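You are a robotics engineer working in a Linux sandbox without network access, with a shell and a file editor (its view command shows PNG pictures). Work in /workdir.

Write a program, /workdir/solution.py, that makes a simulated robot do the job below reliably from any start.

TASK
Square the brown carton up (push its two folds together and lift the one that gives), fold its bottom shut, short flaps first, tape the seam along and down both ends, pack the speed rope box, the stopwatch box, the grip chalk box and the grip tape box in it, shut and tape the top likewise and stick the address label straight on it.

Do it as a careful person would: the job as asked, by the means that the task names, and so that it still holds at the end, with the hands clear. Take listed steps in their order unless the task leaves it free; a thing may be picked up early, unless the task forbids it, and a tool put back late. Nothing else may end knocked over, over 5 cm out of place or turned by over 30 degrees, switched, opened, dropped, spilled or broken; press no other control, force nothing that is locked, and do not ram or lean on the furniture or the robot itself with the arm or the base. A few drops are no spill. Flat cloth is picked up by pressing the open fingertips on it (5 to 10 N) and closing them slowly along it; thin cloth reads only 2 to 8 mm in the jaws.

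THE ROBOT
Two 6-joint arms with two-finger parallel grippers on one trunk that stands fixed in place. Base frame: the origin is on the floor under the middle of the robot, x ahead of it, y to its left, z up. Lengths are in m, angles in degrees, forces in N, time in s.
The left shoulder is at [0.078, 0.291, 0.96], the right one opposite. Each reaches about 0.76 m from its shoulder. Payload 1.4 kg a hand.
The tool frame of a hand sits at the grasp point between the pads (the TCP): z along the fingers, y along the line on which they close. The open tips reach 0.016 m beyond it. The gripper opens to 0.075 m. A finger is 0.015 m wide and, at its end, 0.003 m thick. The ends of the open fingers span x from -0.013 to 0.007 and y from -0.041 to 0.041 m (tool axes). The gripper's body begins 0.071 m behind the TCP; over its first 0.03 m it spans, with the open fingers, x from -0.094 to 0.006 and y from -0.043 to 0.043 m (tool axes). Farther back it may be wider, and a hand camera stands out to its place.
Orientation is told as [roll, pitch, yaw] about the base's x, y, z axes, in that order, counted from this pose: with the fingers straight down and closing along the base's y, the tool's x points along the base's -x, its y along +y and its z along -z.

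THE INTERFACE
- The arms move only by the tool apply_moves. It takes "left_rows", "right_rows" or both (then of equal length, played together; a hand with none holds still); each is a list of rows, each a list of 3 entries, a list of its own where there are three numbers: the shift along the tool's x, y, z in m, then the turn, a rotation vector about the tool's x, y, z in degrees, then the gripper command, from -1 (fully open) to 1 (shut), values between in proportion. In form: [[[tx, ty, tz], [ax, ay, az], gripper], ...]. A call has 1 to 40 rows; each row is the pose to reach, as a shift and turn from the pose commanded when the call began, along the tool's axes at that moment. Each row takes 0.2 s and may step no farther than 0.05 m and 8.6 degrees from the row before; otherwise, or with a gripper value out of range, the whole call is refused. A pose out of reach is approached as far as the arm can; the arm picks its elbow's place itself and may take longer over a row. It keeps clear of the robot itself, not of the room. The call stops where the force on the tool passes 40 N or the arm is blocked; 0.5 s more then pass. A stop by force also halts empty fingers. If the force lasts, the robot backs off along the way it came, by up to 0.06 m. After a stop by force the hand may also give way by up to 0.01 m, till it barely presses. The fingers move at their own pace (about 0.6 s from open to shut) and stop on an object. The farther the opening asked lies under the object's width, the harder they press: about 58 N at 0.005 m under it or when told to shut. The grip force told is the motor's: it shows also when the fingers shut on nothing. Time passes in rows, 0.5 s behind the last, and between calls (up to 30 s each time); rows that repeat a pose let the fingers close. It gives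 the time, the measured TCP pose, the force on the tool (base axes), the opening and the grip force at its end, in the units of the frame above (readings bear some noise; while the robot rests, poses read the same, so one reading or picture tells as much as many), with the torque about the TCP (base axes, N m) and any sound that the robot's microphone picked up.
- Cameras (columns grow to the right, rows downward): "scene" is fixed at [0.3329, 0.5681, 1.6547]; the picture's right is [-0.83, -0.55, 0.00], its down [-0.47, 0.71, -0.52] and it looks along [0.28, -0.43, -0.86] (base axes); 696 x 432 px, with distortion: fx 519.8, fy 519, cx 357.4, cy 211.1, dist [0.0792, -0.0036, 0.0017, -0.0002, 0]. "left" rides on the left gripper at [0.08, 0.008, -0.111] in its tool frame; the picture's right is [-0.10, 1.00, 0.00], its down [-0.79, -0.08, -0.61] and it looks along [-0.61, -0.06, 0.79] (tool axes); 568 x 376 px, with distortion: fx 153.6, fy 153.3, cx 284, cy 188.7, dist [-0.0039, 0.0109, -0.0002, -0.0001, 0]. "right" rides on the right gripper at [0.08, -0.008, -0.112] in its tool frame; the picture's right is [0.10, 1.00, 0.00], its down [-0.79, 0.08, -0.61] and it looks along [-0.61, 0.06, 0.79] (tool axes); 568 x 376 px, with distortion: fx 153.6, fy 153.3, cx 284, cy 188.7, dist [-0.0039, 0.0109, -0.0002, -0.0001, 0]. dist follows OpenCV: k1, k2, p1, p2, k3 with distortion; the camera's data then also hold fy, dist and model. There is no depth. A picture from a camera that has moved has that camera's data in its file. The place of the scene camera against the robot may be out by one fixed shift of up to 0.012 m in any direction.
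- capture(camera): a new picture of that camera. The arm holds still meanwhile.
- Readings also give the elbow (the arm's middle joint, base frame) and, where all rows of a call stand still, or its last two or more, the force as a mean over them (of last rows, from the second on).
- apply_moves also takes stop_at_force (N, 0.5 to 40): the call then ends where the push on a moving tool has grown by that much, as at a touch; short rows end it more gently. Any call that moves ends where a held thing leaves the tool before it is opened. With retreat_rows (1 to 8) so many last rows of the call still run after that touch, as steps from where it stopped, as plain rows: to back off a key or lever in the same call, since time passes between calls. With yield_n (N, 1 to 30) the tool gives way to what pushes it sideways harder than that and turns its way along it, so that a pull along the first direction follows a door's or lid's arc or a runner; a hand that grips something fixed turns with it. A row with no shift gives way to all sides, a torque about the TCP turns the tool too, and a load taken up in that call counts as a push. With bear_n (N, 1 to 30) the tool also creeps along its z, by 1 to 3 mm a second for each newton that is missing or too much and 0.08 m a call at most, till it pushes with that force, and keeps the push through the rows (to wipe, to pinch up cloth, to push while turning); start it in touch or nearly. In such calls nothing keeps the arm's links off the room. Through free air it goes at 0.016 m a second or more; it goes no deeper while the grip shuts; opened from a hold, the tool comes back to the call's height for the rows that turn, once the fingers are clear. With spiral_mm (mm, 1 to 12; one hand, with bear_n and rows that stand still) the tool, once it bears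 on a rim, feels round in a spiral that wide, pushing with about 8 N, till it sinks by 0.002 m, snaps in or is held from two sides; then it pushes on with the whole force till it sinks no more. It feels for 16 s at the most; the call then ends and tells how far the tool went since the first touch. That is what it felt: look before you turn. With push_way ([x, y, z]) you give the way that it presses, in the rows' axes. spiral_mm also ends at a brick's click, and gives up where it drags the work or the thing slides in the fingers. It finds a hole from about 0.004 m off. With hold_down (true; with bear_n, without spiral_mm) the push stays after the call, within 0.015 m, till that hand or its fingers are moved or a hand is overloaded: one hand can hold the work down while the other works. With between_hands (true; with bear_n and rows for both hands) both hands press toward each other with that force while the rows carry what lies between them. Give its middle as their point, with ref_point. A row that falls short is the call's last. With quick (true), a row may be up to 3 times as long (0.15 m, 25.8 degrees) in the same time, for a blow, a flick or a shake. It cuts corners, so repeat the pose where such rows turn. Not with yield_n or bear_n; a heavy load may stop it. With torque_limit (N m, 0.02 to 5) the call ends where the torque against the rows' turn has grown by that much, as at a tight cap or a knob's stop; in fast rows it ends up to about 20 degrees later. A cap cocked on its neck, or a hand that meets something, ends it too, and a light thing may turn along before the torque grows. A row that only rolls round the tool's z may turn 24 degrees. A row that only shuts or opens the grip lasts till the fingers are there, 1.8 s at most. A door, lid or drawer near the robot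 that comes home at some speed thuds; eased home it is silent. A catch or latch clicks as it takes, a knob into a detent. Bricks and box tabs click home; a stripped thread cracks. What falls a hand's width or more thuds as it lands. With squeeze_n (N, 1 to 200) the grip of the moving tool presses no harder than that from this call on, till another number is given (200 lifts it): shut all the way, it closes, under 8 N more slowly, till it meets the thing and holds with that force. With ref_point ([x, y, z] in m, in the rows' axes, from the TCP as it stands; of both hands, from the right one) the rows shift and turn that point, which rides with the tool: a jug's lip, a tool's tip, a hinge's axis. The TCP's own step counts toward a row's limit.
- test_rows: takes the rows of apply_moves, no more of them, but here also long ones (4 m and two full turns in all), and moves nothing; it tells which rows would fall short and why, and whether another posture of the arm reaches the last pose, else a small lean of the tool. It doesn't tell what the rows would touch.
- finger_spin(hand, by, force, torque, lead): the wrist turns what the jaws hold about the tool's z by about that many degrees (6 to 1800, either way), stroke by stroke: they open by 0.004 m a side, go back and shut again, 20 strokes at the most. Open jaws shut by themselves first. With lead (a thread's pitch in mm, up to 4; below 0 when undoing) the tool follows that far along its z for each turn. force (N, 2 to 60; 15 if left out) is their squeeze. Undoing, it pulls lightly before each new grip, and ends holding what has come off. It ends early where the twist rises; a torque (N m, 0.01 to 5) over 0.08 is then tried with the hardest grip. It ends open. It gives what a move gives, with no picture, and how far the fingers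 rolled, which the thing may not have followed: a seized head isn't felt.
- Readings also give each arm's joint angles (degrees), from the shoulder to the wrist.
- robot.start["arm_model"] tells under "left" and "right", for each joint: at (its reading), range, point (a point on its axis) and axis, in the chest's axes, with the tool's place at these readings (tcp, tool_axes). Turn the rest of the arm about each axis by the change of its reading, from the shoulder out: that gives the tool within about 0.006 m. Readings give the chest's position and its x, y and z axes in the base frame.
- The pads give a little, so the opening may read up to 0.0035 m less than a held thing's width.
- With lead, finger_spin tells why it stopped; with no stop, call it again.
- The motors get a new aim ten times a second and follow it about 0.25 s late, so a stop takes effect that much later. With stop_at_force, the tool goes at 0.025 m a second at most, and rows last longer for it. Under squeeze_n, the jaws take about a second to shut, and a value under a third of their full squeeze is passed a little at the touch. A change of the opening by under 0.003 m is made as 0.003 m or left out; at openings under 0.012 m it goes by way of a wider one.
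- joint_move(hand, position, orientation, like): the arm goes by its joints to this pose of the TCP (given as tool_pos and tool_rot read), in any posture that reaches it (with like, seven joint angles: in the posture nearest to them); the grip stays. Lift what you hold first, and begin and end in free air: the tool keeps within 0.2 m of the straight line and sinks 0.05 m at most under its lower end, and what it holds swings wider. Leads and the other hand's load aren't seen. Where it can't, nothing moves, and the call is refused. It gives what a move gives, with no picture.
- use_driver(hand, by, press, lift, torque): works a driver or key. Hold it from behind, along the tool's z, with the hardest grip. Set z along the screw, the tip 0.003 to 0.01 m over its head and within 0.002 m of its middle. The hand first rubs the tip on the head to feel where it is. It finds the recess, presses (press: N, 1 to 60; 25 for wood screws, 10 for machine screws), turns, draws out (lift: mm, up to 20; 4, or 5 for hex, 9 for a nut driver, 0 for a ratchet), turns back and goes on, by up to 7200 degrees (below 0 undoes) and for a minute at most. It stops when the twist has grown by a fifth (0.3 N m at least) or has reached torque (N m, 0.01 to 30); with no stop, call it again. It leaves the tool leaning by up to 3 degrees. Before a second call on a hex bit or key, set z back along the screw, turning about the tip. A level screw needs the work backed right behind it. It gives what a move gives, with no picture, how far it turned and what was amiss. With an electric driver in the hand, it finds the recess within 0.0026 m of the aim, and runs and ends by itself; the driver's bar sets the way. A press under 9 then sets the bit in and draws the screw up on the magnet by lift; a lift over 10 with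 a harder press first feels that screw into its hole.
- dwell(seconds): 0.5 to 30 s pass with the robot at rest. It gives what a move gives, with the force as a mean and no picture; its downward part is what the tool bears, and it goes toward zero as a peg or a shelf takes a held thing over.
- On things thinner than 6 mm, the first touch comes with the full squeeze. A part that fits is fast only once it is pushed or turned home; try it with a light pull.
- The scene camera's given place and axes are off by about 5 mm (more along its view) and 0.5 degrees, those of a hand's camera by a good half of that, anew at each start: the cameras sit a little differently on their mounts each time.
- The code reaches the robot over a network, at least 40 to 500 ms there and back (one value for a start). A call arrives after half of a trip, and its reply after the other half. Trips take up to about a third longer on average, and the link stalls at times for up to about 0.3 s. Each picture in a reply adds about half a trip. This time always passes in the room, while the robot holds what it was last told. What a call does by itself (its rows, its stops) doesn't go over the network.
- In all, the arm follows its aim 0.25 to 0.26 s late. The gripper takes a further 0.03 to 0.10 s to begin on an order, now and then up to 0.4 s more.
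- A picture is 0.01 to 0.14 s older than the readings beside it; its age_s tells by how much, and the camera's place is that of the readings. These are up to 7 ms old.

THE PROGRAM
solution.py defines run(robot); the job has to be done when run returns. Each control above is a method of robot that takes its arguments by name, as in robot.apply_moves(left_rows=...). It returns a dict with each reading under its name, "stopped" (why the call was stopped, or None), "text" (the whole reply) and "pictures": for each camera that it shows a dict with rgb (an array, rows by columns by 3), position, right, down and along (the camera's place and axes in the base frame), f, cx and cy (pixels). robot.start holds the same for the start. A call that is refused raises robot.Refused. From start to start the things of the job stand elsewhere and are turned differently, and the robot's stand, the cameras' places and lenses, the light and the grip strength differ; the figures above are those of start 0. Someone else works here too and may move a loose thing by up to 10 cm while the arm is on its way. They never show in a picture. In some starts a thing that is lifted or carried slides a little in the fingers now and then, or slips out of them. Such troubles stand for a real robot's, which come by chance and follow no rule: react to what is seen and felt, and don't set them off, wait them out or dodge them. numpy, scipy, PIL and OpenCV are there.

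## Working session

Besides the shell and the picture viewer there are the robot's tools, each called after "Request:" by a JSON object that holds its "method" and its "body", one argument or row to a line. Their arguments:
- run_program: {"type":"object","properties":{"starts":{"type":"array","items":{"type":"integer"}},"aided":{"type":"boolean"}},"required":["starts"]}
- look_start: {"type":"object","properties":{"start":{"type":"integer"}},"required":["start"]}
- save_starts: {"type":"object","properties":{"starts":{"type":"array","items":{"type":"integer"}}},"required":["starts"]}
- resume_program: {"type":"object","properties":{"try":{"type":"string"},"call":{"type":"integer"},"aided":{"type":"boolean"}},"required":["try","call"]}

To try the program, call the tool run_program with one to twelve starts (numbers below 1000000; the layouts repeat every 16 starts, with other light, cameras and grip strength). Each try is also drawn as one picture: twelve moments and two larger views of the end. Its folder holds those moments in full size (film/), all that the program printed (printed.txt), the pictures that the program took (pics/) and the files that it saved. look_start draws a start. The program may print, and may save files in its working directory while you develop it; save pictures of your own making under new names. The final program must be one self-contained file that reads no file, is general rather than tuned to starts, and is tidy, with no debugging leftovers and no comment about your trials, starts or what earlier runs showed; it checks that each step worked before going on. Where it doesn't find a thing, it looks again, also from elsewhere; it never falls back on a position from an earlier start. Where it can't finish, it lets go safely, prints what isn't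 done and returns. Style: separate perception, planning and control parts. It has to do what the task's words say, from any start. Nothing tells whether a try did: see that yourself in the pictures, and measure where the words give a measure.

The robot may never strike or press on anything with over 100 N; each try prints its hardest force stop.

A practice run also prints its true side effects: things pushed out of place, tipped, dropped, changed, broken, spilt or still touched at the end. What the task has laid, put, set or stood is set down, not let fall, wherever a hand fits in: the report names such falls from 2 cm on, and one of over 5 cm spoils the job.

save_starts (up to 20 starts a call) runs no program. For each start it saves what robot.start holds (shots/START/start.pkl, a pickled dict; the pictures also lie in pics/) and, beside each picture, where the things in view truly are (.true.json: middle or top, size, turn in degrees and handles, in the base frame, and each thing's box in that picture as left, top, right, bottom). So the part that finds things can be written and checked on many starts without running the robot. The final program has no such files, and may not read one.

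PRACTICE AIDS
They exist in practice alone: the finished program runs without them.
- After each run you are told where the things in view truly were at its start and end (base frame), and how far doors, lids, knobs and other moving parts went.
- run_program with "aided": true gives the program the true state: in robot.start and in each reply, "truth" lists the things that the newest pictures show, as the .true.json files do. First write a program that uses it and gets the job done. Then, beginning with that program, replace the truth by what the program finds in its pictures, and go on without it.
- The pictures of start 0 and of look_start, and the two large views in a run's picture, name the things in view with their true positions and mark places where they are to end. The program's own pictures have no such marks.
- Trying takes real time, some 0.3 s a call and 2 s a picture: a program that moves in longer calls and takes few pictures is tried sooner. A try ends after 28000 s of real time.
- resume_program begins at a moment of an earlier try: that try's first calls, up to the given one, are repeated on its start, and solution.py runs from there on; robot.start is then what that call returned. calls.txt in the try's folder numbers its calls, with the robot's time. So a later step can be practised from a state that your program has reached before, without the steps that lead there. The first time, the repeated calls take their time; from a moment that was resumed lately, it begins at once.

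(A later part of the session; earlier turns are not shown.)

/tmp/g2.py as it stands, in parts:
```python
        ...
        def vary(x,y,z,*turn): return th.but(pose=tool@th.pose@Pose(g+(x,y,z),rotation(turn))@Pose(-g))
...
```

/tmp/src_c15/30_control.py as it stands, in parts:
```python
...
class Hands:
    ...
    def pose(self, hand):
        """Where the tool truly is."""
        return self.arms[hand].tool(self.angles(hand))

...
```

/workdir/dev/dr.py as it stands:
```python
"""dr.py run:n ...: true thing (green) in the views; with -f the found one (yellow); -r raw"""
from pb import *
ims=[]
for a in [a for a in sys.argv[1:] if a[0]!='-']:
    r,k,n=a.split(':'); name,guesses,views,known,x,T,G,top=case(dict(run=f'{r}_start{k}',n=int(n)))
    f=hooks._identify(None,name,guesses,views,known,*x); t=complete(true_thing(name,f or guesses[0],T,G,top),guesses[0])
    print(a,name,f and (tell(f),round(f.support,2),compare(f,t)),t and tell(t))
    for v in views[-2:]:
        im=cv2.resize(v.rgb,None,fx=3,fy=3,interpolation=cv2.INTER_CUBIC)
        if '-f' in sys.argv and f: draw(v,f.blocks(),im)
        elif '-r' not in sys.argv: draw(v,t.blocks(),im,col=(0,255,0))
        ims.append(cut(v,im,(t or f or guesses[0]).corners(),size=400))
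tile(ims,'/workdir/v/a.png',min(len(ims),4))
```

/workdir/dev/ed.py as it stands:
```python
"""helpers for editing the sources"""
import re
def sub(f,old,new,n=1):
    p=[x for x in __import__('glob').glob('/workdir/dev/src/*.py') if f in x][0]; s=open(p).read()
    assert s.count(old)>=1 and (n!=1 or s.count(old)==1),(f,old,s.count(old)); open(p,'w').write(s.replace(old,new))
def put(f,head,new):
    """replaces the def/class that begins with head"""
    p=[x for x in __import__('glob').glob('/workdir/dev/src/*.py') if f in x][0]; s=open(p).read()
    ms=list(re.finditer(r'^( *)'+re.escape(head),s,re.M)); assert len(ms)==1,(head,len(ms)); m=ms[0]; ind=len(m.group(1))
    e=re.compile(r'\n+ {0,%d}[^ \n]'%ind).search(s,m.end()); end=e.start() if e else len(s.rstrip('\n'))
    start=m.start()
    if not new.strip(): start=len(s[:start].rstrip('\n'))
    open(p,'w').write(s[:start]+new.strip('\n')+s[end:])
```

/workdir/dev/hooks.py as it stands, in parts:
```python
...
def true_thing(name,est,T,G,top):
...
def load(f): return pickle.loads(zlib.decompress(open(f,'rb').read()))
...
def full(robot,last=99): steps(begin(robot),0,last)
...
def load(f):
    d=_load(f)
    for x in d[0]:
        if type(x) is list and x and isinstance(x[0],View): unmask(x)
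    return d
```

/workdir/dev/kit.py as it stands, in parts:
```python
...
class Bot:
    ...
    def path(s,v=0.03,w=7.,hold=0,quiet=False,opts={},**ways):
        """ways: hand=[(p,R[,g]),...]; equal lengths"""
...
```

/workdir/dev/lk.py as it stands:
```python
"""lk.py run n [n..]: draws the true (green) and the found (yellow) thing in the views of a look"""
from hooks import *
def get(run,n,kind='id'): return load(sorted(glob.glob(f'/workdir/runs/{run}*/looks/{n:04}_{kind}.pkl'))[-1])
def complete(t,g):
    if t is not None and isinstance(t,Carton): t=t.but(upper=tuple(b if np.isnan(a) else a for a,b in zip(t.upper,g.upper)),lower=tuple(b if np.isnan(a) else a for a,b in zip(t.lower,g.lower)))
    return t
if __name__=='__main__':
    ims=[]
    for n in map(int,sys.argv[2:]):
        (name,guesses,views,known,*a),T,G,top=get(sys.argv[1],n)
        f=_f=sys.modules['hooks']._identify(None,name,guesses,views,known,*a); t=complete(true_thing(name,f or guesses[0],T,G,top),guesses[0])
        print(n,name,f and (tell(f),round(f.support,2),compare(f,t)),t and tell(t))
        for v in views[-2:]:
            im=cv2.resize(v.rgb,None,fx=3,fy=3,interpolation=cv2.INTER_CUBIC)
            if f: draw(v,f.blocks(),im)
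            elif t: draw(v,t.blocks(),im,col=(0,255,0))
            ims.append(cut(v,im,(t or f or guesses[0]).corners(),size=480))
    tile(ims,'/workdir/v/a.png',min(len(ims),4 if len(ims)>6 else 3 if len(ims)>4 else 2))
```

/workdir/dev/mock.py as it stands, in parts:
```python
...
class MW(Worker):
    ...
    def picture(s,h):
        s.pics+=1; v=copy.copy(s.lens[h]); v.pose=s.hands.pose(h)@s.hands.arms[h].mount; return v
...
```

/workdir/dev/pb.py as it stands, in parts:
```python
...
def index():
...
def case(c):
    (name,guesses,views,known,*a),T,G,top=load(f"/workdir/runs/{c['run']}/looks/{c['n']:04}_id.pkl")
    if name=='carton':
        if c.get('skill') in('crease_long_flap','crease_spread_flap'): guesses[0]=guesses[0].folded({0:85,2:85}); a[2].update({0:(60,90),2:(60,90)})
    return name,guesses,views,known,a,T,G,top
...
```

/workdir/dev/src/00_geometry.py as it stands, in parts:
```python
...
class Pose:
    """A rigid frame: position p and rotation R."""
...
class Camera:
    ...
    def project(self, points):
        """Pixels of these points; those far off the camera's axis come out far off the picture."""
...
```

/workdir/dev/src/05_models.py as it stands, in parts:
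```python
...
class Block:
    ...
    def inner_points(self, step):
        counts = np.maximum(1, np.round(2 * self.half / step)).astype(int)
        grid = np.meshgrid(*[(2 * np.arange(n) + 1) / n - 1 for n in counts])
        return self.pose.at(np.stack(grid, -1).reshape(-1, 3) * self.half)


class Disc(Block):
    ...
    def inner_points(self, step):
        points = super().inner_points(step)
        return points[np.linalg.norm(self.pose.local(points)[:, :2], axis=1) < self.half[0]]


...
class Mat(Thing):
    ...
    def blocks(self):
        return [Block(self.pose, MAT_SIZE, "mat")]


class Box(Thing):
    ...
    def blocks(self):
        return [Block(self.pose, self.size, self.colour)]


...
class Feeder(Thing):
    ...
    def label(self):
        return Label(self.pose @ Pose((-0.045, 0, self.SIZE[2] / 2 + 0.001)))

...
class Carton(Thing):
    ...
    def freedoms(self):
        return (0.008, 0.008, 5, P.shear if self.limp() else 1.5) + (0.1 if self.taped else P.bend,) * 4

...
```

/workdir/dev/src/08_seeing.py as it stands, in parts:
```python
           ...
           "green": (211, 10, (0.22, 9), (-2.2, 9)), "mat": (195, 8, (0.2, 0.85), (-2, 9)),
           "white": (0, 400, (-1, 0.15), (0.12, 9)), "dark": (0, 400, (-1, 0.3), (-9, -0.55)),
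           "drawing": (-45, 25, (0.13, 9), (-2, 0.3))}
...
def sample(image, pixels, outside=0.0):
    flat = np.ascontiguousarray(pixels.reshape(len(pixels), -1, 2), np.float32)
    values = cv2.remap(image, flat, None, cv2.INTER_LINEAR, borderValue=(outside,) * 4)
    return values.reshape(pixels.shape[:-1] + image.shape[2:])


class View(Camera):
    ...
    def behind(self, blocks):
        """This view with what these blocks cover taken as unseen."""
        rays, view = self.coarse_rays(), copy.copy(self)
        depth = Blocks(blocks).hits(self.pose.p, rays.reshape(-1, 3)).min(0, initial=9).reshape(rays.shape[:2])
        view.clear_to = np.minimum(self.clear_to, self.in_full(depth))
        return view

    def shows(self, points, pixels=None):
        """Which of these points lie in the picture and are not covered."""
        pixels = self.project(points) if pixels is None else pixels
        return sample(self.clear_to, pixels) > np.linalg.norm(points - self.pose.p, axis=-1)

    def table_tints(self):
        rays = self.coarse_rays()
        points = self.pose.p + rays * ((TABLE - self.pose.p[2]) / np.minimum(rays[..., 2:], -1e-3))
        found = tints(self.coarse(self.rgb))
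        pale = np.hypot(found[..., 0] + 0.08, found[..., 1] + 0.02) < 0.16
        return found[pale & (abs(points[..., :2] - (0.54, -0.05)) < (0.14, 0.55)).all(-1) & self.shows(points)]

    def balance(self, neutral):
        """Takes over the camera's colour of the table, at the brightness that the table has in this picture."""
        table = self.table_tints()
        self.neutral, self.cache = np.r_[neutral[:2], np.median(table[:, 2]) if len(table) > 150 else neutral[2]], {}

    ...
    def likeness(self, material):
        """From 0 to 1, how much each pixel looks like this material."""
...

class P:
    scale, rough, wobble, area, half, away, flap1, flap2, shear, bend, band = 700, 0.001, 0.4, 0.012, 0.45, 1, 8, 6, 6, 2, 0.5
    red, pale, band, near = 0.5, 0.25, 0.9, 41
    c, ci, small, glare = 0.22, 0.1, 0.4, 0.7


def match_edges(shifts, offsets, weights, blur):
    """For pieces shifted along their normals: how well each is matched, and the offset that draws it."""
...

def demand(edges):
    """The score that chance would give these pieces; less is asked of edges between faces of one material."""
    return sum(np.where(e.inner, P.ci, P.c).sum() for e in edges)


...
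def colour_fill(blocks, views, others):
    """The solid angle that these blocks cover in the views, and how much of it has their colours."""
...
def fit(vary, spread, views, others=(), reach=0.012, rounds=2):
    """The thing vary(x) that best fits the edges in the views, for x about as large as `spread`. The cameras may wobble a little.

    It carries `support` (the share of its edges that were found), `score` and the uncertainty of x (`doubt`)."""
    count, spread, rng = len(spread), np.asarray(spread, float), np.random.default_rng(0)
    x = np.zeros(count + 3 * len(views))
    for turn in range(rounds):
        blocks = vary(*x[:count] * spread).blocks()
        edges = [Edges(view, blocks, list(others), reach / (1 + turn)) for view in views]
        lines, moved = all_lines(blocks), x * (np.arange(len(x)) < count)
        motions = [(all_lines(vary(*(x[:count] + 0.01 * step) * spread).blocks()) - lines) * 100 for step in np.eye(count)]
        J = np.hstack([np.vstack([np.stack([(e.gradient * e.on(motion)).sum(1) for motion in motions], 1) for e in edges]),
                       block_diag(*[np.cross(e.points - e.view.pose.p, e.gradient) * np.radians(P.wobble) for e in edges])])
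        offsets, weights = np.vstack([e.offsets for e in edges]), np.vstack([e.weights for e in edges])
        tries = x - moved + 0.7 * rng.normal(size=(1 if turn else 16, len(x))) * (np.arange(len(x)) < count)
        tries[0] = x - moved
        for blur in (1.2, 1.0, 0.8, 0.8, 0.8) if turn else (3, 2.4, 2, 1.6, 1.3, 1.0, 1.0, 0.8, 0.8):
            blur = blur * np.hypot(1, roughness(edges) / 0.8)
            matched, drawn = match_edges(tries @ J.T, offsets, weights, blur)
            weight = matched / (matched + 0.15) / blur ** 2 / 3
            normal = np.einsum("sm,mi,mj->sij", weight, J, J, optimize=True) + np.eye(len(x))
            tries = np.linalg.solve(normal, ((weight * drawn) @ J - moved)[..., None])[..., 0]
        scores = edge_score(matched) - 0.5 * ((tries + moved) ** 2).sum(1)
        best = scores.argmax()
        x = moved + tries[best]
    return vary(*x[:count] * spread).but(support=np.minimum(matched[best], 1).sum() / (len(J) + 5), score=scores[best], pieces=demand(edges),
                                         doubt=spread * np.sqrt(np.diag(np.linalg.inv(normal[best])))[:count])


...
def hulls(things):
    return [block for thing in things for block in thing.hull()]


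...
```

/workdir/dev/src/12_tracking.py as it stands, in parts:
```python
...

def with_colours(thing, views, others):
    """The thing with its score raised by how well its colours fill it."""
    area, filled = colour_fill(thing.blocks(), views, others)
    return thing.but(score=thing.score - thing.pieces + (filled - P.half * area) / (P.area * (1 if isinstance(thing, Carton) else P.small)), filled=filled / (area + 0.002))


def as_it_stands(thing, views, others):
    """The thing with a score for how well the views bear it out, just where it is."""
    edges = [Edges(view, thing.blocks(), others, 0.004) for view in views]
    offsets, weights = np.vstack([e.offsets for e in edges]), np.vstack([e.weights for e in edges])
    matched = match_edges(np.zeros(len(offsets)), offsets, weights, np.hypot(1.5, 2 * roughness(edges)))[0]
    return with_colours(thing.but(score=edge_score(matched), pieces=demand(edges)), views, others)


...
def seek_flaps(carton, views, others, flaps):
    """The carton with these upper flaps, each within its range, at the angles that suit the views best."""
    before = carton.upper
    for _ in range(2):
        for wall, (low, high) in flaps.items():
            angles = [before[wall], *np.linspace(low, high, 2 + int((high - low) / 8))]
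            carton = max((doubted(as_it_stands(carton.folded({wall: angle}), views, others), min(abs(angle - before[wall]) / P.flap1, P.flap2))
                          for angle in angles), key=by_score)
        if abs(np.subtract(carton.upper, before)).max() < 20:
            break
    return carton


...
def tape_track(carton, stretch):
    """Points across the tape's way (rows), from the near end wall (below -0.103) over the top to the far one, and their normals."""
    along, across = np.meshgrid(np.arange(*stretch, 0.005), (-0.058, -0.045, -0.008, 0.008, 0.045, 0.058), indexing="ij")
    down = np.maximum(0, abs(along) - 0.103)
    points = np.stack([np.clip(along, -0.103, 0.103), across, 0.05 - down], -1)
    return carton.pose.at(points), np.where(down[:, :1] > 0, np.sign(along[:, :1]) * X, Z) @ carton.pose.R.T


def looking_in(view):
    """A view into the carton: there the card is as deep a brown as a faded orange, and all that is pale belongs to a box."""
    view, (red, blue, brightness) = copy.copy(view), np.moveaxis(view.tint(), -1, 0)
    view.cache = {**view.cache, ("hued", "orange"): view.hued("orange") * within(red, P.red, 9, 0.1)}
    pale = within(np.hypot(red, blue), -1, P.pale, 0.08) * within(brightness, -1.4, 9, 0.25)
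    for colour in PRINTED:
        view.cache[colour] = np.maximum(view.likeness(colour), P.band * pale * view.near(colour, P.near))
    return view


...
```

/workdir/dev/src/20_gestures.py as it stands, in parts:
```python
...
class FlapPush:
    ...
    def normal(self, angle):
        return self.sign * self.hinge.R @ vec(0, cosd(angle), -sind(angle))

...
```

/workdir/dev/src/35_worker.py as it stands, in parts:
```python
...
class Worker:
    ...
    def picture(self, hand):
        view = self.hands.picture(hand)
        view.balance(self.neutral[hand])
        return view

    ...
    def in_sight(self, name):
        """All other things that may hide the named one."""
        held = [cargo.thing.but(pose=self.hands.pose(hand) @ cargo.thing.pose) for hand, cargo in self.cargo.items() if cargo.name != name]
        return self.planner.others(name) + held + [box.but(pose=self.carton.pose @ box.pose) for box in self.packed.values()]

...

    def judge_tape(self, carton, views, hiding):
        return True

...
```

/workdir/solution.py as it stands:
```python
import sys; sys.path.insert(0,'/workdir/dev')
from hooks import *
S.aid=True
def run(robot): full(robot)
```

View /workdir/v/a.png

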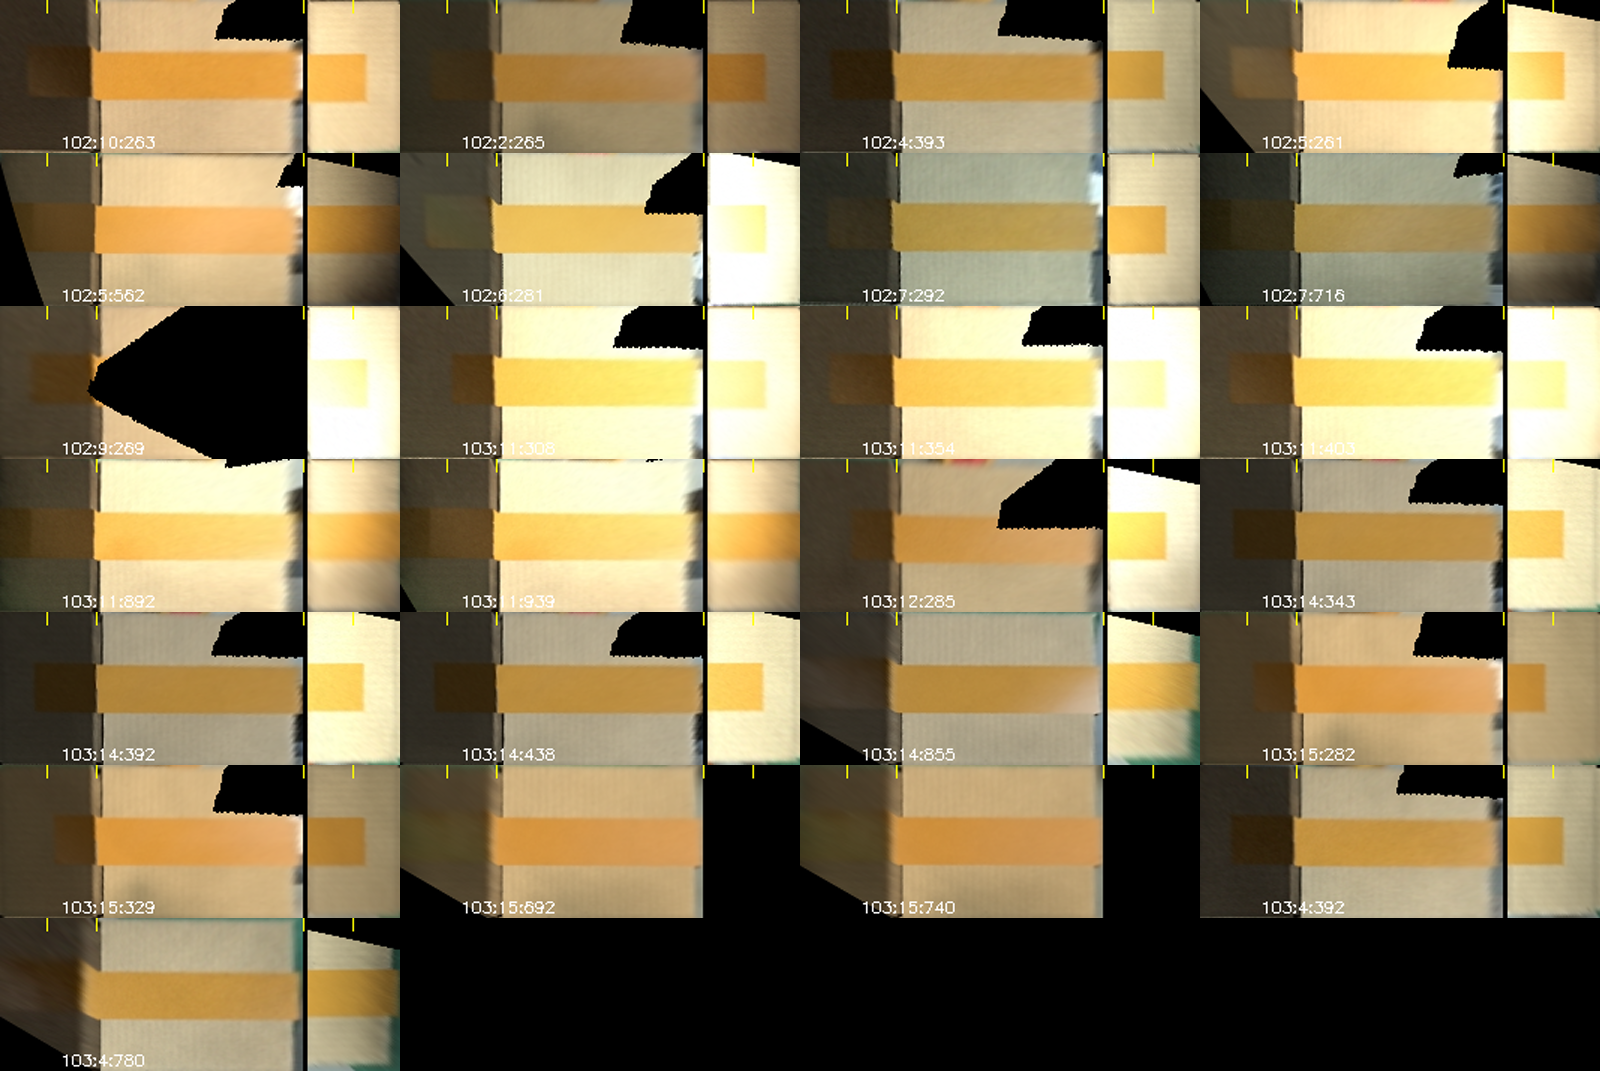

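```bash
cd /workdir/runs; for r in 103_start11 103_start14 103_start15 103_start4 103_start12; do echo "== $r"; grep -E "run_gun_along|heard|judge_tape|FAILED in run_gun" $r/trace.txt | awk '/run_gun_along/{printf "\n%s ", $0; on=1; next} /judge_tape/{on=0} on&&/heard/{n=$2; s=$0; sub(/.*heard: /,"",s); gsub(/[^a-z ]/,"",s); gsub(/rip/,"r",s); gsub(/ /,"",s); printf "%s:%s ", n, s}' | sed 's/^ *//' | cut -c1-260; echo; done; grep -n "in_one_piece\|rip" /workdir/dev/src/*.py /tmp/src_c15/*.py | cut -c1-200
```

```text
== 103_start11

275 633s run_gun_along 281:r 282:r 283:rr 286:rrr 287:r 288:r 291:snap 
321 774s run_gun_along 327:r 328:r 329:rrr 332:rrr 333:r 335:r 337:snap 
370 919s run_gun_along 376:r 377:r 378:rrr 381:rrr 382:r 383:r 386:snap 
860 2165s run_gun_along 866:r 867:r 868:rrr 871:rrr 872:r 874:r 875:snap 
906 2307s run_gun_along 912:r 913:r 914:rrr 917:rrr 918:r 919:r 922:snap 

== 103_start14

310 677s run_gun_along 316:r 317:r 318:rr 321:rrr 322:r 323:r 324:r 326:snap 
359 818s run_gun_along 365:r 366:r 367:rr 368:r 370:rrr 371:r 372:r 373:r 375:snap 
405 954s run_gun_along 411:r 412:r 413:rr 416:rrrr 417:r 418:r 419:r 421:snap 
824 2031s run_gun_along 830:r 831:r 832:rrr 835:rrr 836:r 837:r 838:r 839:snap 

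== 103_start15

249 561s run_gun_along 255:r 256:r 257:rr 260:rrr 261:r 262:r 265:snap 
296 698s run_gun_along 302:r 303:r 304:rrr 307:rrr 308:r 309:r 312:snap 
661 1635s run_gun_along 667:r 668:r 669:rr 672:rrr 673:r 674:r 677:snap 
709 1773s run_gun_along 715:r 716:r 717:rrr 720:rrrr 721:r 722:r 725:snap 

== 103_start4

284 603s run_gun_along 
288 FAILED in run_gun_along: the right hand cannot reach [0.623, -0.122, 1.131] 
318 685s run_gun_along 
318 FAILED in run_gun_along: the right hand cannot reach [0.633, -0.123, 1.132] 
360 776s run_gun_along 366:r 367:r 368:rrr 371:rrrr 372:r 373:r 374:r 376:snap 
748 1744s run_gun_along 754:r 755:r 756:rrr 759:rrr 760:r 761:r 764:snap 

== 103_start12

253 580s run_gun_along 259:r 260:r 261:rrr 264:rrrr 265:r 266:r 269:snap 

/workdir/dev/src/05_models.py:132:    KINDS = {"speed rope box": ("orange", vec(0.15, 0.048, 0.036)), "grip chalk box": ("green", vec(0.07, 0.052, 0.036)),
/workdir/dev/src/05_models.py:133:             "grip tape box": ("purple", vec(0.09, 0.046, 0.034)), "stopwatch box": ("blue", vec(0.085, 0.056, 0.028))}
/workdir/dev/src/10_calibration.py:7:def gripper_mask(view, arm, opening):
/workdir/dev/src/10_calibration.py:25:    """Bearings and descriptors of a picture's SIFT features."""
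/workdir/dev/src/10_calibration.py:28:    points, descriptors = sift.detectAndCompute(gray, (~view.hidden).astype(np.uint8))
/workdir/dev/src/10_calibration.py:31:    return view.bearings([k.pt for k in points]), np.sqrt(descriptors / descriptors.sum(1, keepdims=True))
/workdir/dev/src/10_calibration.py:39:    for i, (rays_i, descriptors_i) in enumerate(features):
/workdir/dev/src/10_calibration.py:40:        for j, (rays_j, descriptors_j) in enumerate(features[:i]):
/workdir/dev/src/10_calibration.py:43:            likeness = descriptors_i @ descriptors_j.T
/workdir/dev/src/20_gestures.py:319:    ORDER = ROPE, CHALK, TAPE, WATCH = "speed rope box", "grip chalk box", "grip tape box", "stopwatch box"
/workdir/dev/src/30_control.py:82:        view.hidden = gripper_mask(view, arm, self.opening(hand))
/workdir/dev/src/30_control.py:233:    def grip(self, hand, squeeze):
/workdir/dev/src/35_worker.py:271:        opening = self.hands.grip(hand, squeeze)
/workdir/dev/src/35_worker.py:309:        if not 0.001 < self.hands.grip(hand, squeeze) < widest:
/workdir/dev/src/40_skills.py:123:    """Draws a box that cannot be gripped where it lies toward a spot, with a fingertip on its top."""
/workdir/dev/src/40_skills.py:592:    """The tape rips as it unrolls, about once in 27 mm, and snaps when it is cut. Returns whether it was laid in one piece."""
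/workdir/dev/src/40_skills.py:599:        return [sound for sound in hands.heard if sound in ("rip", "snap")]
/workdir/dev/src/40_skills.py:603:    if play(holding_down(carton), Taping.APPROACH, *[[row] for row in Taping.FIRST_WALL[:-3]], Taping.FIRST_WALL[-3:])[-1:] != ["rip"]:
/workdir/dev/src/40_skills.py:616:    return sounds[:8] == ["rip"] * 8
/workdir/dev/src/40_skills.py:631:        in_one_piece = run_gun_along(worker)
/workdir/dev/src/40_skills.py:634:        taped.append(worker.sees_tape() and in_one_piece)
/workdir/dev/src/40_skills.py:820:    worker.cargo["right"] = Cargo("address label", label, label_grasp(0), hands.grip("right", 15))
/tmp/src_c15/05_models.py:124:    KINDS = {"speed rope box": ("orange", vec(0.15, 0.048, 0.036)), "grip chalk box": ("green", vec(0.07, 0.052, 0.036)),
/tmp/src_c15/05_models.py:125:             "grip tape box": ("purple", vec(0.09, 0.046, 0.034)), "stopwatch box": ("blue", vec(0.085, 0.056, 0.028))}
/tmp/src_c15/10_calibration.py:7:def gripper_mask(view, arm, opening):
/tmp/src_c15/10_calibration.py:24:    """Bearings and descriptors of a picture's SIFT features."""
/tmp/src_c15/10_calibration.py:27:    points, descriptors = sift.detectAndCompute(gray, (~view.hidden).astype(np.uint8))
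/tmp/src_c15/10_calibration.py:30:    return view.bearings([k.pt for k in points]), np.sqrt(descriptors / descriptors.sum(1, keepdims=True))
/tmp/src_c15/10_calibration.py:38:    for i, (rays_i, descriptors_i) in enumerate(features):
/tmp/src_c15/10_calibration.py:39:        for j, (rays_j, descriptors_j) in enumerate(features[:i]):
/tmp/src_c15/10_calibration.py:42:            likeness = descriptors_i @ descriptors_j.T
/tmp/src_c15/20_gestures.py:319:    ORDER = ROPE, CHALK, TAPE, WATCH = "speed rope box", "grip chalk box", "grip tape box", "stopwatch box"
/tmp/src_c15/30_control.py:82:        view.hidden = gripper_mask(view, arm, self.opening(hand))
/tmp/src_c15/30_control.py:233:    def grip(self, hand, squeeze):
/tmp/src_c15/35_worker.py:255:        opening = self.hands.grip(hand, squeeze)
/tmp/src_c15/35_worker.py:293:        if not 0.001 < self.hands.grip(hand, squeeze) < widest:
/tmp/src_c15/40_skills.py:123:    """Draws a box that cannot be gripped where it lies toward a spot, with a fingertip on its top."""
/tmp/src_c15/40_skills.py:592:    """The tape rips as it unrolls, about once in 27 mm, and snaps when it is cut. Returns whether it was laid in one piece."""
/tmp/src_c15/40_skills.py:599:        return [sound for sound in hands.heard if sound in ("rip", "snap")]
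/tmp/src_c15/40_skills.py:603:    if play(holding_down(carton), Taping.APPROACH, *[[row] for row in Taping.FIRST_WALL[:-3]], Taping.FIRST_WALL[-3:])[-1:] != ["rip"]:
/tmp/src_c15/40_skills.py:616:    return sounds[:8] == ["rip"] * 8
/tmp/src_c15/40_skills.py:631:        in_one_piece = run_gun_along(worker)
/tmp/src_c15/40_skills.py:634:        taped.append(worker.sees_tape() and in_one_piece)
/tmp/src_c15/40_skills.py:818:    worker.cargo["right"] = Cargo("address label", label, label_grasp(0), hands.grip("right", 15))
```

```bash
cd /workdir/dev; export OMP_NUM_THREADS=1 OPENBLAS_NUM_THREADS=1; cat > /tmp/e.py <<'E'
import sys; sys.path.insert(0,'/workdir/dev')
from ed import *
sub('12','def looking_in(view):','''def tape_contrast(carton, views, hiding):
    """For every 5 mm of the tape's way, how much its middle stands out from the card beside it; nan where no view shows it."""
    points, normals = tape_track(carton, (-0.135, 0.136))
    contrast, clear_of_corners = np.full(len(points), np.nan), abs(abs(np.arange(-0.135, 0.136, 0.005)) - 0.103) > 0.007
    for view in views:
        tint, sight = sample(view.tint(), view.project(points)), view.pose.p - points[:, 2]
        seen = view.behind(hiding).shows(points).all(1) & ((sight * normals).sum(1) > 0.25 * np.linalg.norm(sight, axis=1))
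        stands_out = np.linalg.norm(tint[:, 2:4].mean(1) - tint[:, [0, 1, 4, 5]].mean(1), axis=1)
        contrast = np.fmax(contrast, np.where(seen & clear_of_corners, stands_out, np.nan))
    return contrast


def looking_in(view):''')
E
python /tmp/e.py; cat > f5.py <<'E'
from hooks import *
for f in sorted(glob.glob(f'/workdir/runs/{sys.argv[1]}/looks/*judge_tape.pkl')):
    (c,views,hiding),T,G,top=load(f); k=tape_contrast(c,views,hiding)
    s=f.split('/')[3].replace('_start',':')+':'+f.split('/')[-1][:4].lstrip('0')
    print(f'{s:11}',''.join('.' if np.isnan(x) else str(min(9,int(x/0.05))) for x in k),'bare:',''.join('.' if np.isnan(x) else str(min(9,int(x/0.05))) for x in tape_contrast(c.but(pose=c.pose@Pose((0,0,0))),views,hiding)[:0]))
E
python f5.py '10[23]*'
```

```text
102:10:263  88999...999999999999999999999999999999999999999..999999 bare: 
102:2:265   55566...999999999999999999999999999999999999999..999999 bare: 
102:4:393   99999...999999999999999999999999999999999999999..999999 bare: 
102:5:261   ........999999999999999999999999999999999999999..678899 bare: 
102:5:562   88888...999999999999999999999999999999999999999..999999 bare: 
102:6:281   ........999999999999999999999999999999999999999..111234 bare: 
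102:7:292   44444...999999999999999999999999999999998888875..999999 bare: 
102:7:716   77877...999999999999999999999999999999999999999..999999 bare: 
102:9:269   99999...4332222111111222.........................022233 bare: 
103:11:308  99999...999999999999999999999999999999999999999..355666 bare: 
103:11:354  88999...999999999999999999999999999999999999999..233444 bare: 
103:11:403  89999...999999999999999999999999999999999999999..355566 bare: 
103:11:892  77777...999999999999999999999999999999999999999..789999 bare: 
103:11:939  77677...999999999999999999999999999999999999999..889999 bare: 
103:12:285  89999...9999999999999988776..999999999999999999..999999 bare: 
103:14:343  99999...999999999999999999999999999999999999999..999999 bare: 
103:14:392  99999...999999999999999999999999999999999999999..999999 bare: 
103:14:438  99999...999999999999999999999999999999999999999..999999 bare: 
103:14:855  ........999999999999999999999999999999999999999..999999 bare: 
103:15:282  78999...999999999999999999999999999999999999999..999999 bare: 
103:15:329  89999...999999999999999999999999999999999999999..999999 bare: 
103:15:692  ........999999999999998887777666666665555555566........ bare: 
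103:15:740  ........999999999999998887777766666665555555566........ bare: 
103:4:392   99999...999999999999999999999999999999999999999..999999 bare: 
103:4:780   ........999999999999999999999999999999999999999..999999 bare: 
```

```bash
cd /workdir/dev; export OMP_NUM_THREADS=1 OPENBLAS_NUM_THREADS=1; cat > /tmp/e.py <<'E'
import sys; sys.path.insert(0,'/workdir/dev')
from ed import *
put('12','def tape_contrast','''def bare_length(carton, views, hiding):
    """Over what length of its way, from 3 cm down one end wall to 3 cm down the other, the tape is plainly missing."""
    points, normals = tape_track(carton, (-0.135, 0.136))
    contrast, clear_of_corners = np.full(len(points), np.nan), abs(abs(np.arange(-0.135, 0.136, 0.005)) - 0.103) > 0.007
    for view in views:
        pixels, sight = view.project(points), view.pose.p - points[:, 2]
        faced = (sight * normals).sum(1) > 0.25 * np.linalg.norm(sight, axis=1)
        seen = view.behind(hiding).shows(points).all(1) & faced & (sample(view.rgb, pixels).min(-1).max(1) < 235)
        tint = sample(view.tint(), pixels)
        stands_out = np.linalg.norm(tint[:, 2:4].mean(1) - tint[:, [0, 1, 4, 5]].mean(1), axis=1)
        contrast = np.fmax(contrast, np.where(seen & clear_of_corners, stands_out, np.nan))
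    return 0.005 * (contrast < 0.1).sum()
''')
sub('35','''    def judge_tape(self, carton, views, hiding):
        return True''','''    def judge_tape(self, carton, views, hiding):
        return bare_length(carton, views, hiding) < 0.012''')
sub('40','return sounds[:8] == ["rip"] * 8','return sounds[:7] == ["rip"] * 7')
E
python /tmp/e.py; cat > f5.py <<'E'
from hooks import *
for f in sorted(glob.glob(f'/workdir/runs/{sys.argv[1]}/looks/*judge_tape.pkl')):
    (c,views,hiding),T,G,top=load(f)
    print(f.split('/')[3].replace('_start',':')+':'+f.split('/')[-1][:4].lstrip('0'),round(bare_length(c,views,hiding)*1e3),end='  ')
E
python f5.py '10[23]*'; echo; python dr.py 100:3:899 103:14:902 103:4:825 103:15:785
```

```text
102:10:263 0  102:2:265 0  102:4:393 0  102:5:261 0  102:5:562 0  102:6:281 0  102:7:292 0  102:7:716 0  102:9:269 35  103:11:308 0  103:11:354 0  103:11:403 0  103:11:892 0  103:11:939 0  103:12:285 0  103:14:343 0  103:14:392 0  103:14:438 0  103:14:855 0  103:15:282 0  103:15:329 0  103:15:692 0  103:15:740 0  103:4:392 0  103:4:780 0  
100:3:899 address label ('(0.501,-0.114,0.822) y-24', np.float64(0.38), 'ERR -2,-1,-0 y-0.4 t0') (0.504,-0.113,0.822) y-24
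103:14:902 address label ('(0.485,-0.079,0.822) y-13', np.float64(0.47), 'ERR -0,-1,-0 y0.1 t0') (0.485,-0.078,0.822) y-13
103:4:825 address label ('(0.472,-0.091,0.822) y-16', np.float64(0.42), 'ERR -2,-0,-0 y-0.0 t0') (0.475,-0.090,0.822) y-16
103:15:785 address label None (0.548,-0.166,0.909) y-74
```

View /workdir/v/a.png

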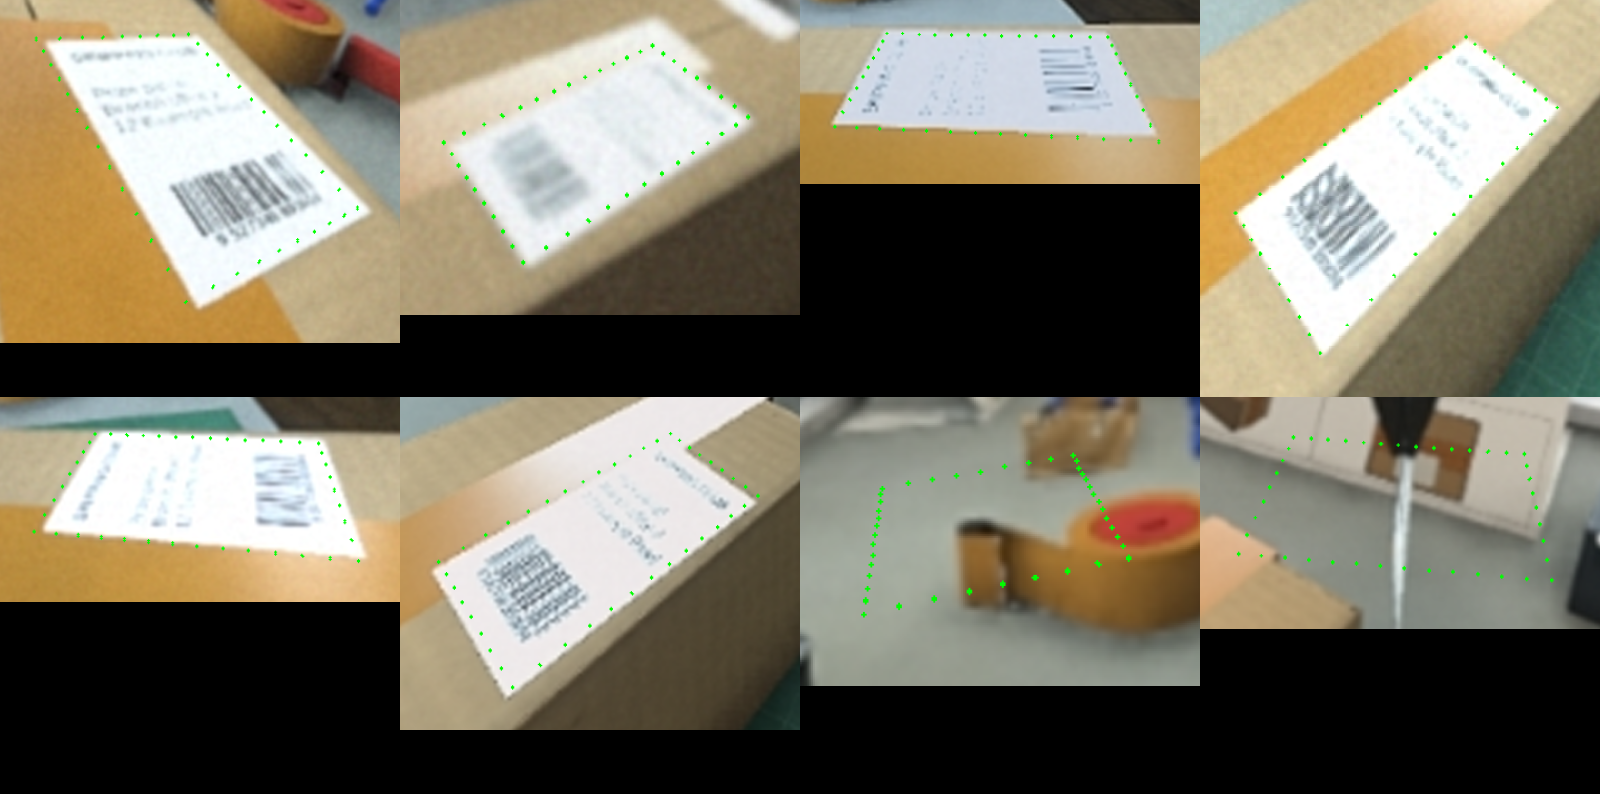

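```bash
cd /workdir/dev; export OMP_NUM_THREADS=1 OPENBLAS_NUM_THREADS=1; cat > /tmp/l.py <<'E'
import sys; sys.path.insert(0,'/workdir/dev')
from pb import *
for c in index():
    if c['name'] not in('address label','label feeder'): continue
    name,guesses,views,known,x,T,G,top=case(c); t=true_thing(name,guesses[0],T,G,top)
    if t is None or t.tilt>5: continue
    L=t if name=='address label' else t.label()
    for v in views:
        P_=L.blocks()[0].inner_points(0.004); px=v.project(P_); s=v.shows(P_,px)
        if s.sum()<10: continue
        tt=sample(v.tint(),px)[s]; print(c['run'],c['n'],name[:7],v.name[0],np.round(np.median(tt,0),2),'like',round(float(sample(v.likeness('white'),px)[s].mean()),2),'neutral',np.round(v.neutral,2),len(v.table_tints()),np.round(colour_fill(L.blocks(),[v],hulls(known)),3))
E
python /tmp/l.py
```

```text
100_start3 866 label f r [0.06 0.02 0.75] like 1.0 neutral [-0.08 -0.01  4.71] 2598 [0.051 0.051]
100_start3 899 address l [0.06 0.01 0.02] like 0.08 neutral [-0.09  0.    5.53] 390 [0.113 0.009]
100_start3 899 address r [0.07 0.02 0.44] like 0.98 neutral [-0.08 -0.01  5.06] 1353 [0.052 0.051]
101_start1 691 label f r [ 0.14 -0.01  0.53] like 0.75 neutral [-0.14  0.01  5.04] 2500 [0.045 0.035]
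101_start1 723 address l [0.08 0.   0.09] like 0.29 neutral [-0.08 -0.02  5.46] 248 [0.075 0.02 ]
101_start1 723 address r [ 0.13 -0.01  0.55] like 0.73 neutral [-0.14  0.01  5.  ] 984 [0.059 0.043]
102_start5 587 label f r [0.03 0.05 0.74] like 1.0 neutral [-0.04 -0.05  4.81] 1842 [0.046 0.046]
102_start7 731 label f r [ 0.1  -0.01  0.64] like 0.99 neutral [-0.09  0.    4.9 ] 2671 [0.046 0.046]
103_start11 957 label f r [0.04 0.03 0.4 ] like 1.0 neutral [-0.04 -0.03  5.17] 2387 [0.045 0.045]
103_start14 873 label f r [0.1  0.01 0.31] like 0.98 neutral [-0.11 -0.    5.26] 692 [0.042 0.042]
103_start14 902 address l [0.09 0.   0.02] like 0.07 neutral [-0.13  0.05  5.4 ] 223 [0.082 0.005]
103_start14 902 address r [0.1  0.   0.23] like 0.78 neutral [-0.11 -0.    5.33] 1355 [0.067 0.052]
103_start15 755 label f r [0.05 0.04 0.53] like 0.96 neutral [-0.04 -0.06  4.97] 1322 [0.047 0.045]
103_start4 795 label f r [0.11 0.   0.58] like 0.95 neutral [-0.1   0.    4.83] 679 [0.046 0.044]
103_start4 825 address l [ 0.11 -0.03  0.04] like 0.12 neutral [-0.11  0.03  5.53] 226 [0.082 0.01 ]
103_start4 825 address r [0.12 0.   0.33] like 0.82 neutral [-0.1   0.    5.16] 1028 [0.06  0.049]
```

```bash
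cd /workdir/dev; export OMP_NUM_THREADS=1 OPENBLAS_NUM_THREADS=1; cat > /tmp/e.py <<'E'
import sys; sys.path.insert(0,'/workdir/dev')
from ed import *
sub('08','"white": (0, 400, (-1, 0.15), (0.12, 9))','"white": (0, 400, (-1, 0.2), (0.12, 9))')
sub('08','''    def balance(self, neutral):
        """Takes over the camera's colour of the table, at the brightness that the table has in this picture."""
        table = self.table_tints()''','''    def balance(self, neutral, hiding=()):
        """Takes over the camera's colour of the table, at the brightness that the table has in this picture."""
        table = self.behind(hiding).table_tints()''')
sub('35','''        view.balance(self.neutral[hand])
        return view''','''        view.balance(self.neutral[hand], hulls(self.in_sight(None)))
        return view''')
# inline P
sub('08','''class P:
    scale, rough, wobble, area, half, away, flap1, flap2, shear, bend, band = 700, 0.001, 0.4, 0.012, 0.45, 1, 8, 6, 6, 2, 0.5
    red, pale, band, near = 0.5, 0.25, 0.9, 41
    c, ci, small, glare = 0.22, 0.1, 0.4, 0.7


''','')
for f,a,b in [('08','P.scale','700'),('08','P.glare','0.7'),('08','P.ci, P.c','0.1, 0.22'),('08','P.rough','0.001'),('08','P.wobble','0.4'),
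 ('12','P.red','0.5'),('12','P.pale','0.25'),('12','P.band * pale * view.near(colour, P.near)','0.9 * pale * view.near(colour)'),
 ('12','/ P.flap1, P.flap2)','/ 8, 6)'),('05','P.shear if','6 if'),('05','else P.bend,','else 2,')]: sub(f,a,b)
put('12','def with_colours','''def with_colours(thing, views, others):
    """The thing with its score taken against chance and raised by how well its colours fill it (`filled`)."""
    area, filled = colour_fill(thing.blocks(), views, others)
    bonus = (filled - 0.45 * area) / (0.012 if isinstance(thing, Carton) else 0.0048)
    return thing.but(score=thing.score - thing.chance + bonus, filled=filled / (area + 0.002))
''')
sub('12','pieces=demand(edges)','chance=chance_score(edges)')
sub('08','def demand(edges):','def chance_score(edges):')
sub('08','''    return vary(*x[:count] * spread).but(support=np.minimum(matched[best], 1).sum() / (len(J) + 5), score=scores[best], pieces=demand(edges),
                                         doubt=spread * np.sqrt(np.diag(np.linalg.inv(normal[best])))[:count])''','''    support = np.minimum(matched[best], 1).sum() / (len(J) + 5)
    return vary(*x[:count] * spread).but(support=support, score=scores[best], chance=chance_score(edges))''')
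sub('08','It carries `support` (the share of its edges that were found), `score` and the uncertainty of x (`doubt`).','It carries `support` (the share of its edges that were found), its `score`, and the score that `chance` would give.')
E
python /tmp/e.py; grep -n "\bP\.\|doubt\b" src/*.py; grep -n "def others" -A4 src/25_planning.py; cat mock.py
```

```text
src/12_tracking.py:28:def doubted(thing, doubt):
src/12_tracking.py:29:    return thing.but(score=thing.score - doubt)
src/12_tracking.py:50:    def tried(things, doubt):
src/12_tracking.py:51:        return [doubted(refit(thing, views, others, 1), doubt) for thing in things]
50:    def others(self, *names):
51-        return [thing for name, thing in self.things.items() if thing and name not in names + ("mat",)]
52-
53-    def without(self, *names):
54-        return Planner(self.arms, {name: thing for name, thing in self.things.items() if name not in names})
"""dry run of the job on a kinematic stand-in for each layout: catches crashes, unreachable poses and near misses"""
import sys,io,contextlib,traceback; sys.path.insert(0,'/workdir/dev')
from dk import *
class Robot:
    class Refused(Exception): pass
    start=pickle.load(open('/workdir/shots/9/start.pkl','rb'))
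def caller():
    f=sys._getframe(2)
    while f and not f.f_code.co_filename.endswith('40_skills.py'): f=f.f_back
    return f'{f.f_code.co_name}:{f.f_lineno}' if f else '?'
class MH(Hands):
    def angles(s,h): return s.aim.get(h,HOME)
    def opening(s,h): return max(s.jaws[h],s.width[h])
    def grip(s,h,squeeze):
        f=sys._getframe(1).f_locals; s.jaws[h]=0; s.width[h]=f.get('width',0.0003 if squeeze==15 else 0.003); return s.width[h]
    def play(s,tracks,rest=1,**o):
        s.heard+=['rip']*3; w=s.w; who=caller(); s.calls+=1; s.rows+=len(list(tracks.values())[0])+rest
        ob={n:Blocks(t.hull()) for n,t in w.things.items() if t and n not in('mat','carton','address label')}; tb=w.planner.table()
        for row in zip(*tracks.values()):
            for h,(q,j,wr) in zip(tracks,row):
                s.aim[h],s.jaws[h],s.push[h]=q,j,wr
                if j>0: s.width[h]=0
            L=w.limbs(); B={h:L[h].balls() for h in HANDS}
            s.note(who,'apart',apart(*B.values())*1e3,0)
            for h in tracks:
                s.note(who,'margin '+h[0],s.arms[h].margin(s.aim[h]),1)
                s.note(who,'table '+h[0],clearance(B[h][-31:],tb)*1e3,5)
                for n,b in ob.items(): s.note(who,n.replace(' box','')+' '+h[0],clearance(B[h] if h not in w.cargo else B[h][-45:],b)*1e3,-3 if any(x in who for x in('ferry','put_in','take_','put_gun','drag_box','shove','part_')) else 3)
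    def note(s,who,what,v,lim):
        if v<lim: s.bad[who,what]=min(v,s.bad.get((who,what),99))
class MW(Worker):
    def __init__(s,k):
        super().__init__(Robot); V,arms,T,W,G=pickle.load(open(f'/workdir/dev/cal/sw{k}.pkl','rb')); o=things(T)
        H=s.hands; H.__class__=MH; H.arms.update(arms); H.w=s; H.width=dict.fromkeys(HANDS,0); H.bad={}; H.calls=H.rows=0; s.pics=0
        for n in Box.KINDS: W[n]=o[n].but(pose=G@o[n].pose)
        s.things.update(W); s.first_seen=dict(W); s.log=[]
        for v in V: s.lens[v.name]=copy.copy(v); s.lens[v.name].clear_to=np.where(v.hidden,0,9).astype(np.float32)
        for h in HANDS: H.aim[h]=PARK
    def picture(s,h):
        s.pics+=1; v=copy.copy(s.lens[h]); v.pose=s.hands.pose(h)@s.hands.arms[h].mount; return v
    def identify(s,name,guesses,*a): return guesses[0]
    def check_cargo(s,h,views): return s.cargo[h].grasp
    def sees_tape(s): s.look('carton'); return True
    def judge_inside(s,c,views,packed):
        f=sys._getframe(2).f_code.co_name; P=dict(packed)
        if f=='shove_rope': P[Packing.ROPE]=P[Packing.ROPE].varied(0,0.042,0)
        if f=='part_boxes': P[Packing.CHALK]=P[Packing.CHALK].varied(0.03,0,0); P[Packing.TAPE]=P[Packing.TAPE].varied(-0.03,0,0)
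        return P
    def recover(s): raise RuntimeError('recover')
_station=Planner.station; _routes=Planner.routes; _holds=Planner.box_holds; LOG=[]
def station(s,name,wish,needs,*a,**k):
    r=_station(s,name,wish,needs,*a,**k); m=s.merit(name,r,needs)
    if m<0.7 or V: LOG.append(f"{caller().split(':')[0][:5]}/{getattr(needs,'__name__','crea')[:4]} {name.split()[-2] if name!='carton' else ''}({r.pose.p[0]:.2f},{r.pose.p[1]:.2f},{r.pose.yaw:.0f}) {m:.1f}")
    return r
def routes(s,l,g):
    p,sl=_routes(s,l,g)
    if sl<-0.008: LOG.append(f'[slack {caller()} {sl*1e3:.0f}]')
    return p,sl
Planner.station=station; Planner.routes=routes
V='-v' in sys.argv
if __name__=='__main__':
  for k in eval(sys.argv[1]):
    w=MW(k); t=time.time(); LOG.clear()
    try:
        for what,step in STEPS[1:]: step(w)
        w.finish(); r='ok'
    except BaseException as e:
        c=e.__context__ or e; tb=traceback.extract_tb(c.__traceback__); r='FAIL '+repr(c)+' '+' < '.join(f'{x.name}:{x.lineno}' for x in tb[::-1][:7])
    print(f'== {k} {r} calls {w.hands.calls} rows {w.hands.rows} pics {w.pics} {time.time()-t:.0f}s'); print('  ',' '.join(LOG))
    print("  ","; ".join(f"{a} {b} {v:.0f}" for (a,b),v in w.hands.bad.items() if not (a.split(":")[0] in ("put_gun","ferry","shove_rope","part_boxes") and v>-23 and b.split()[0] in ("tape","speed","grip","stopwatch"))),flush=True)
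```

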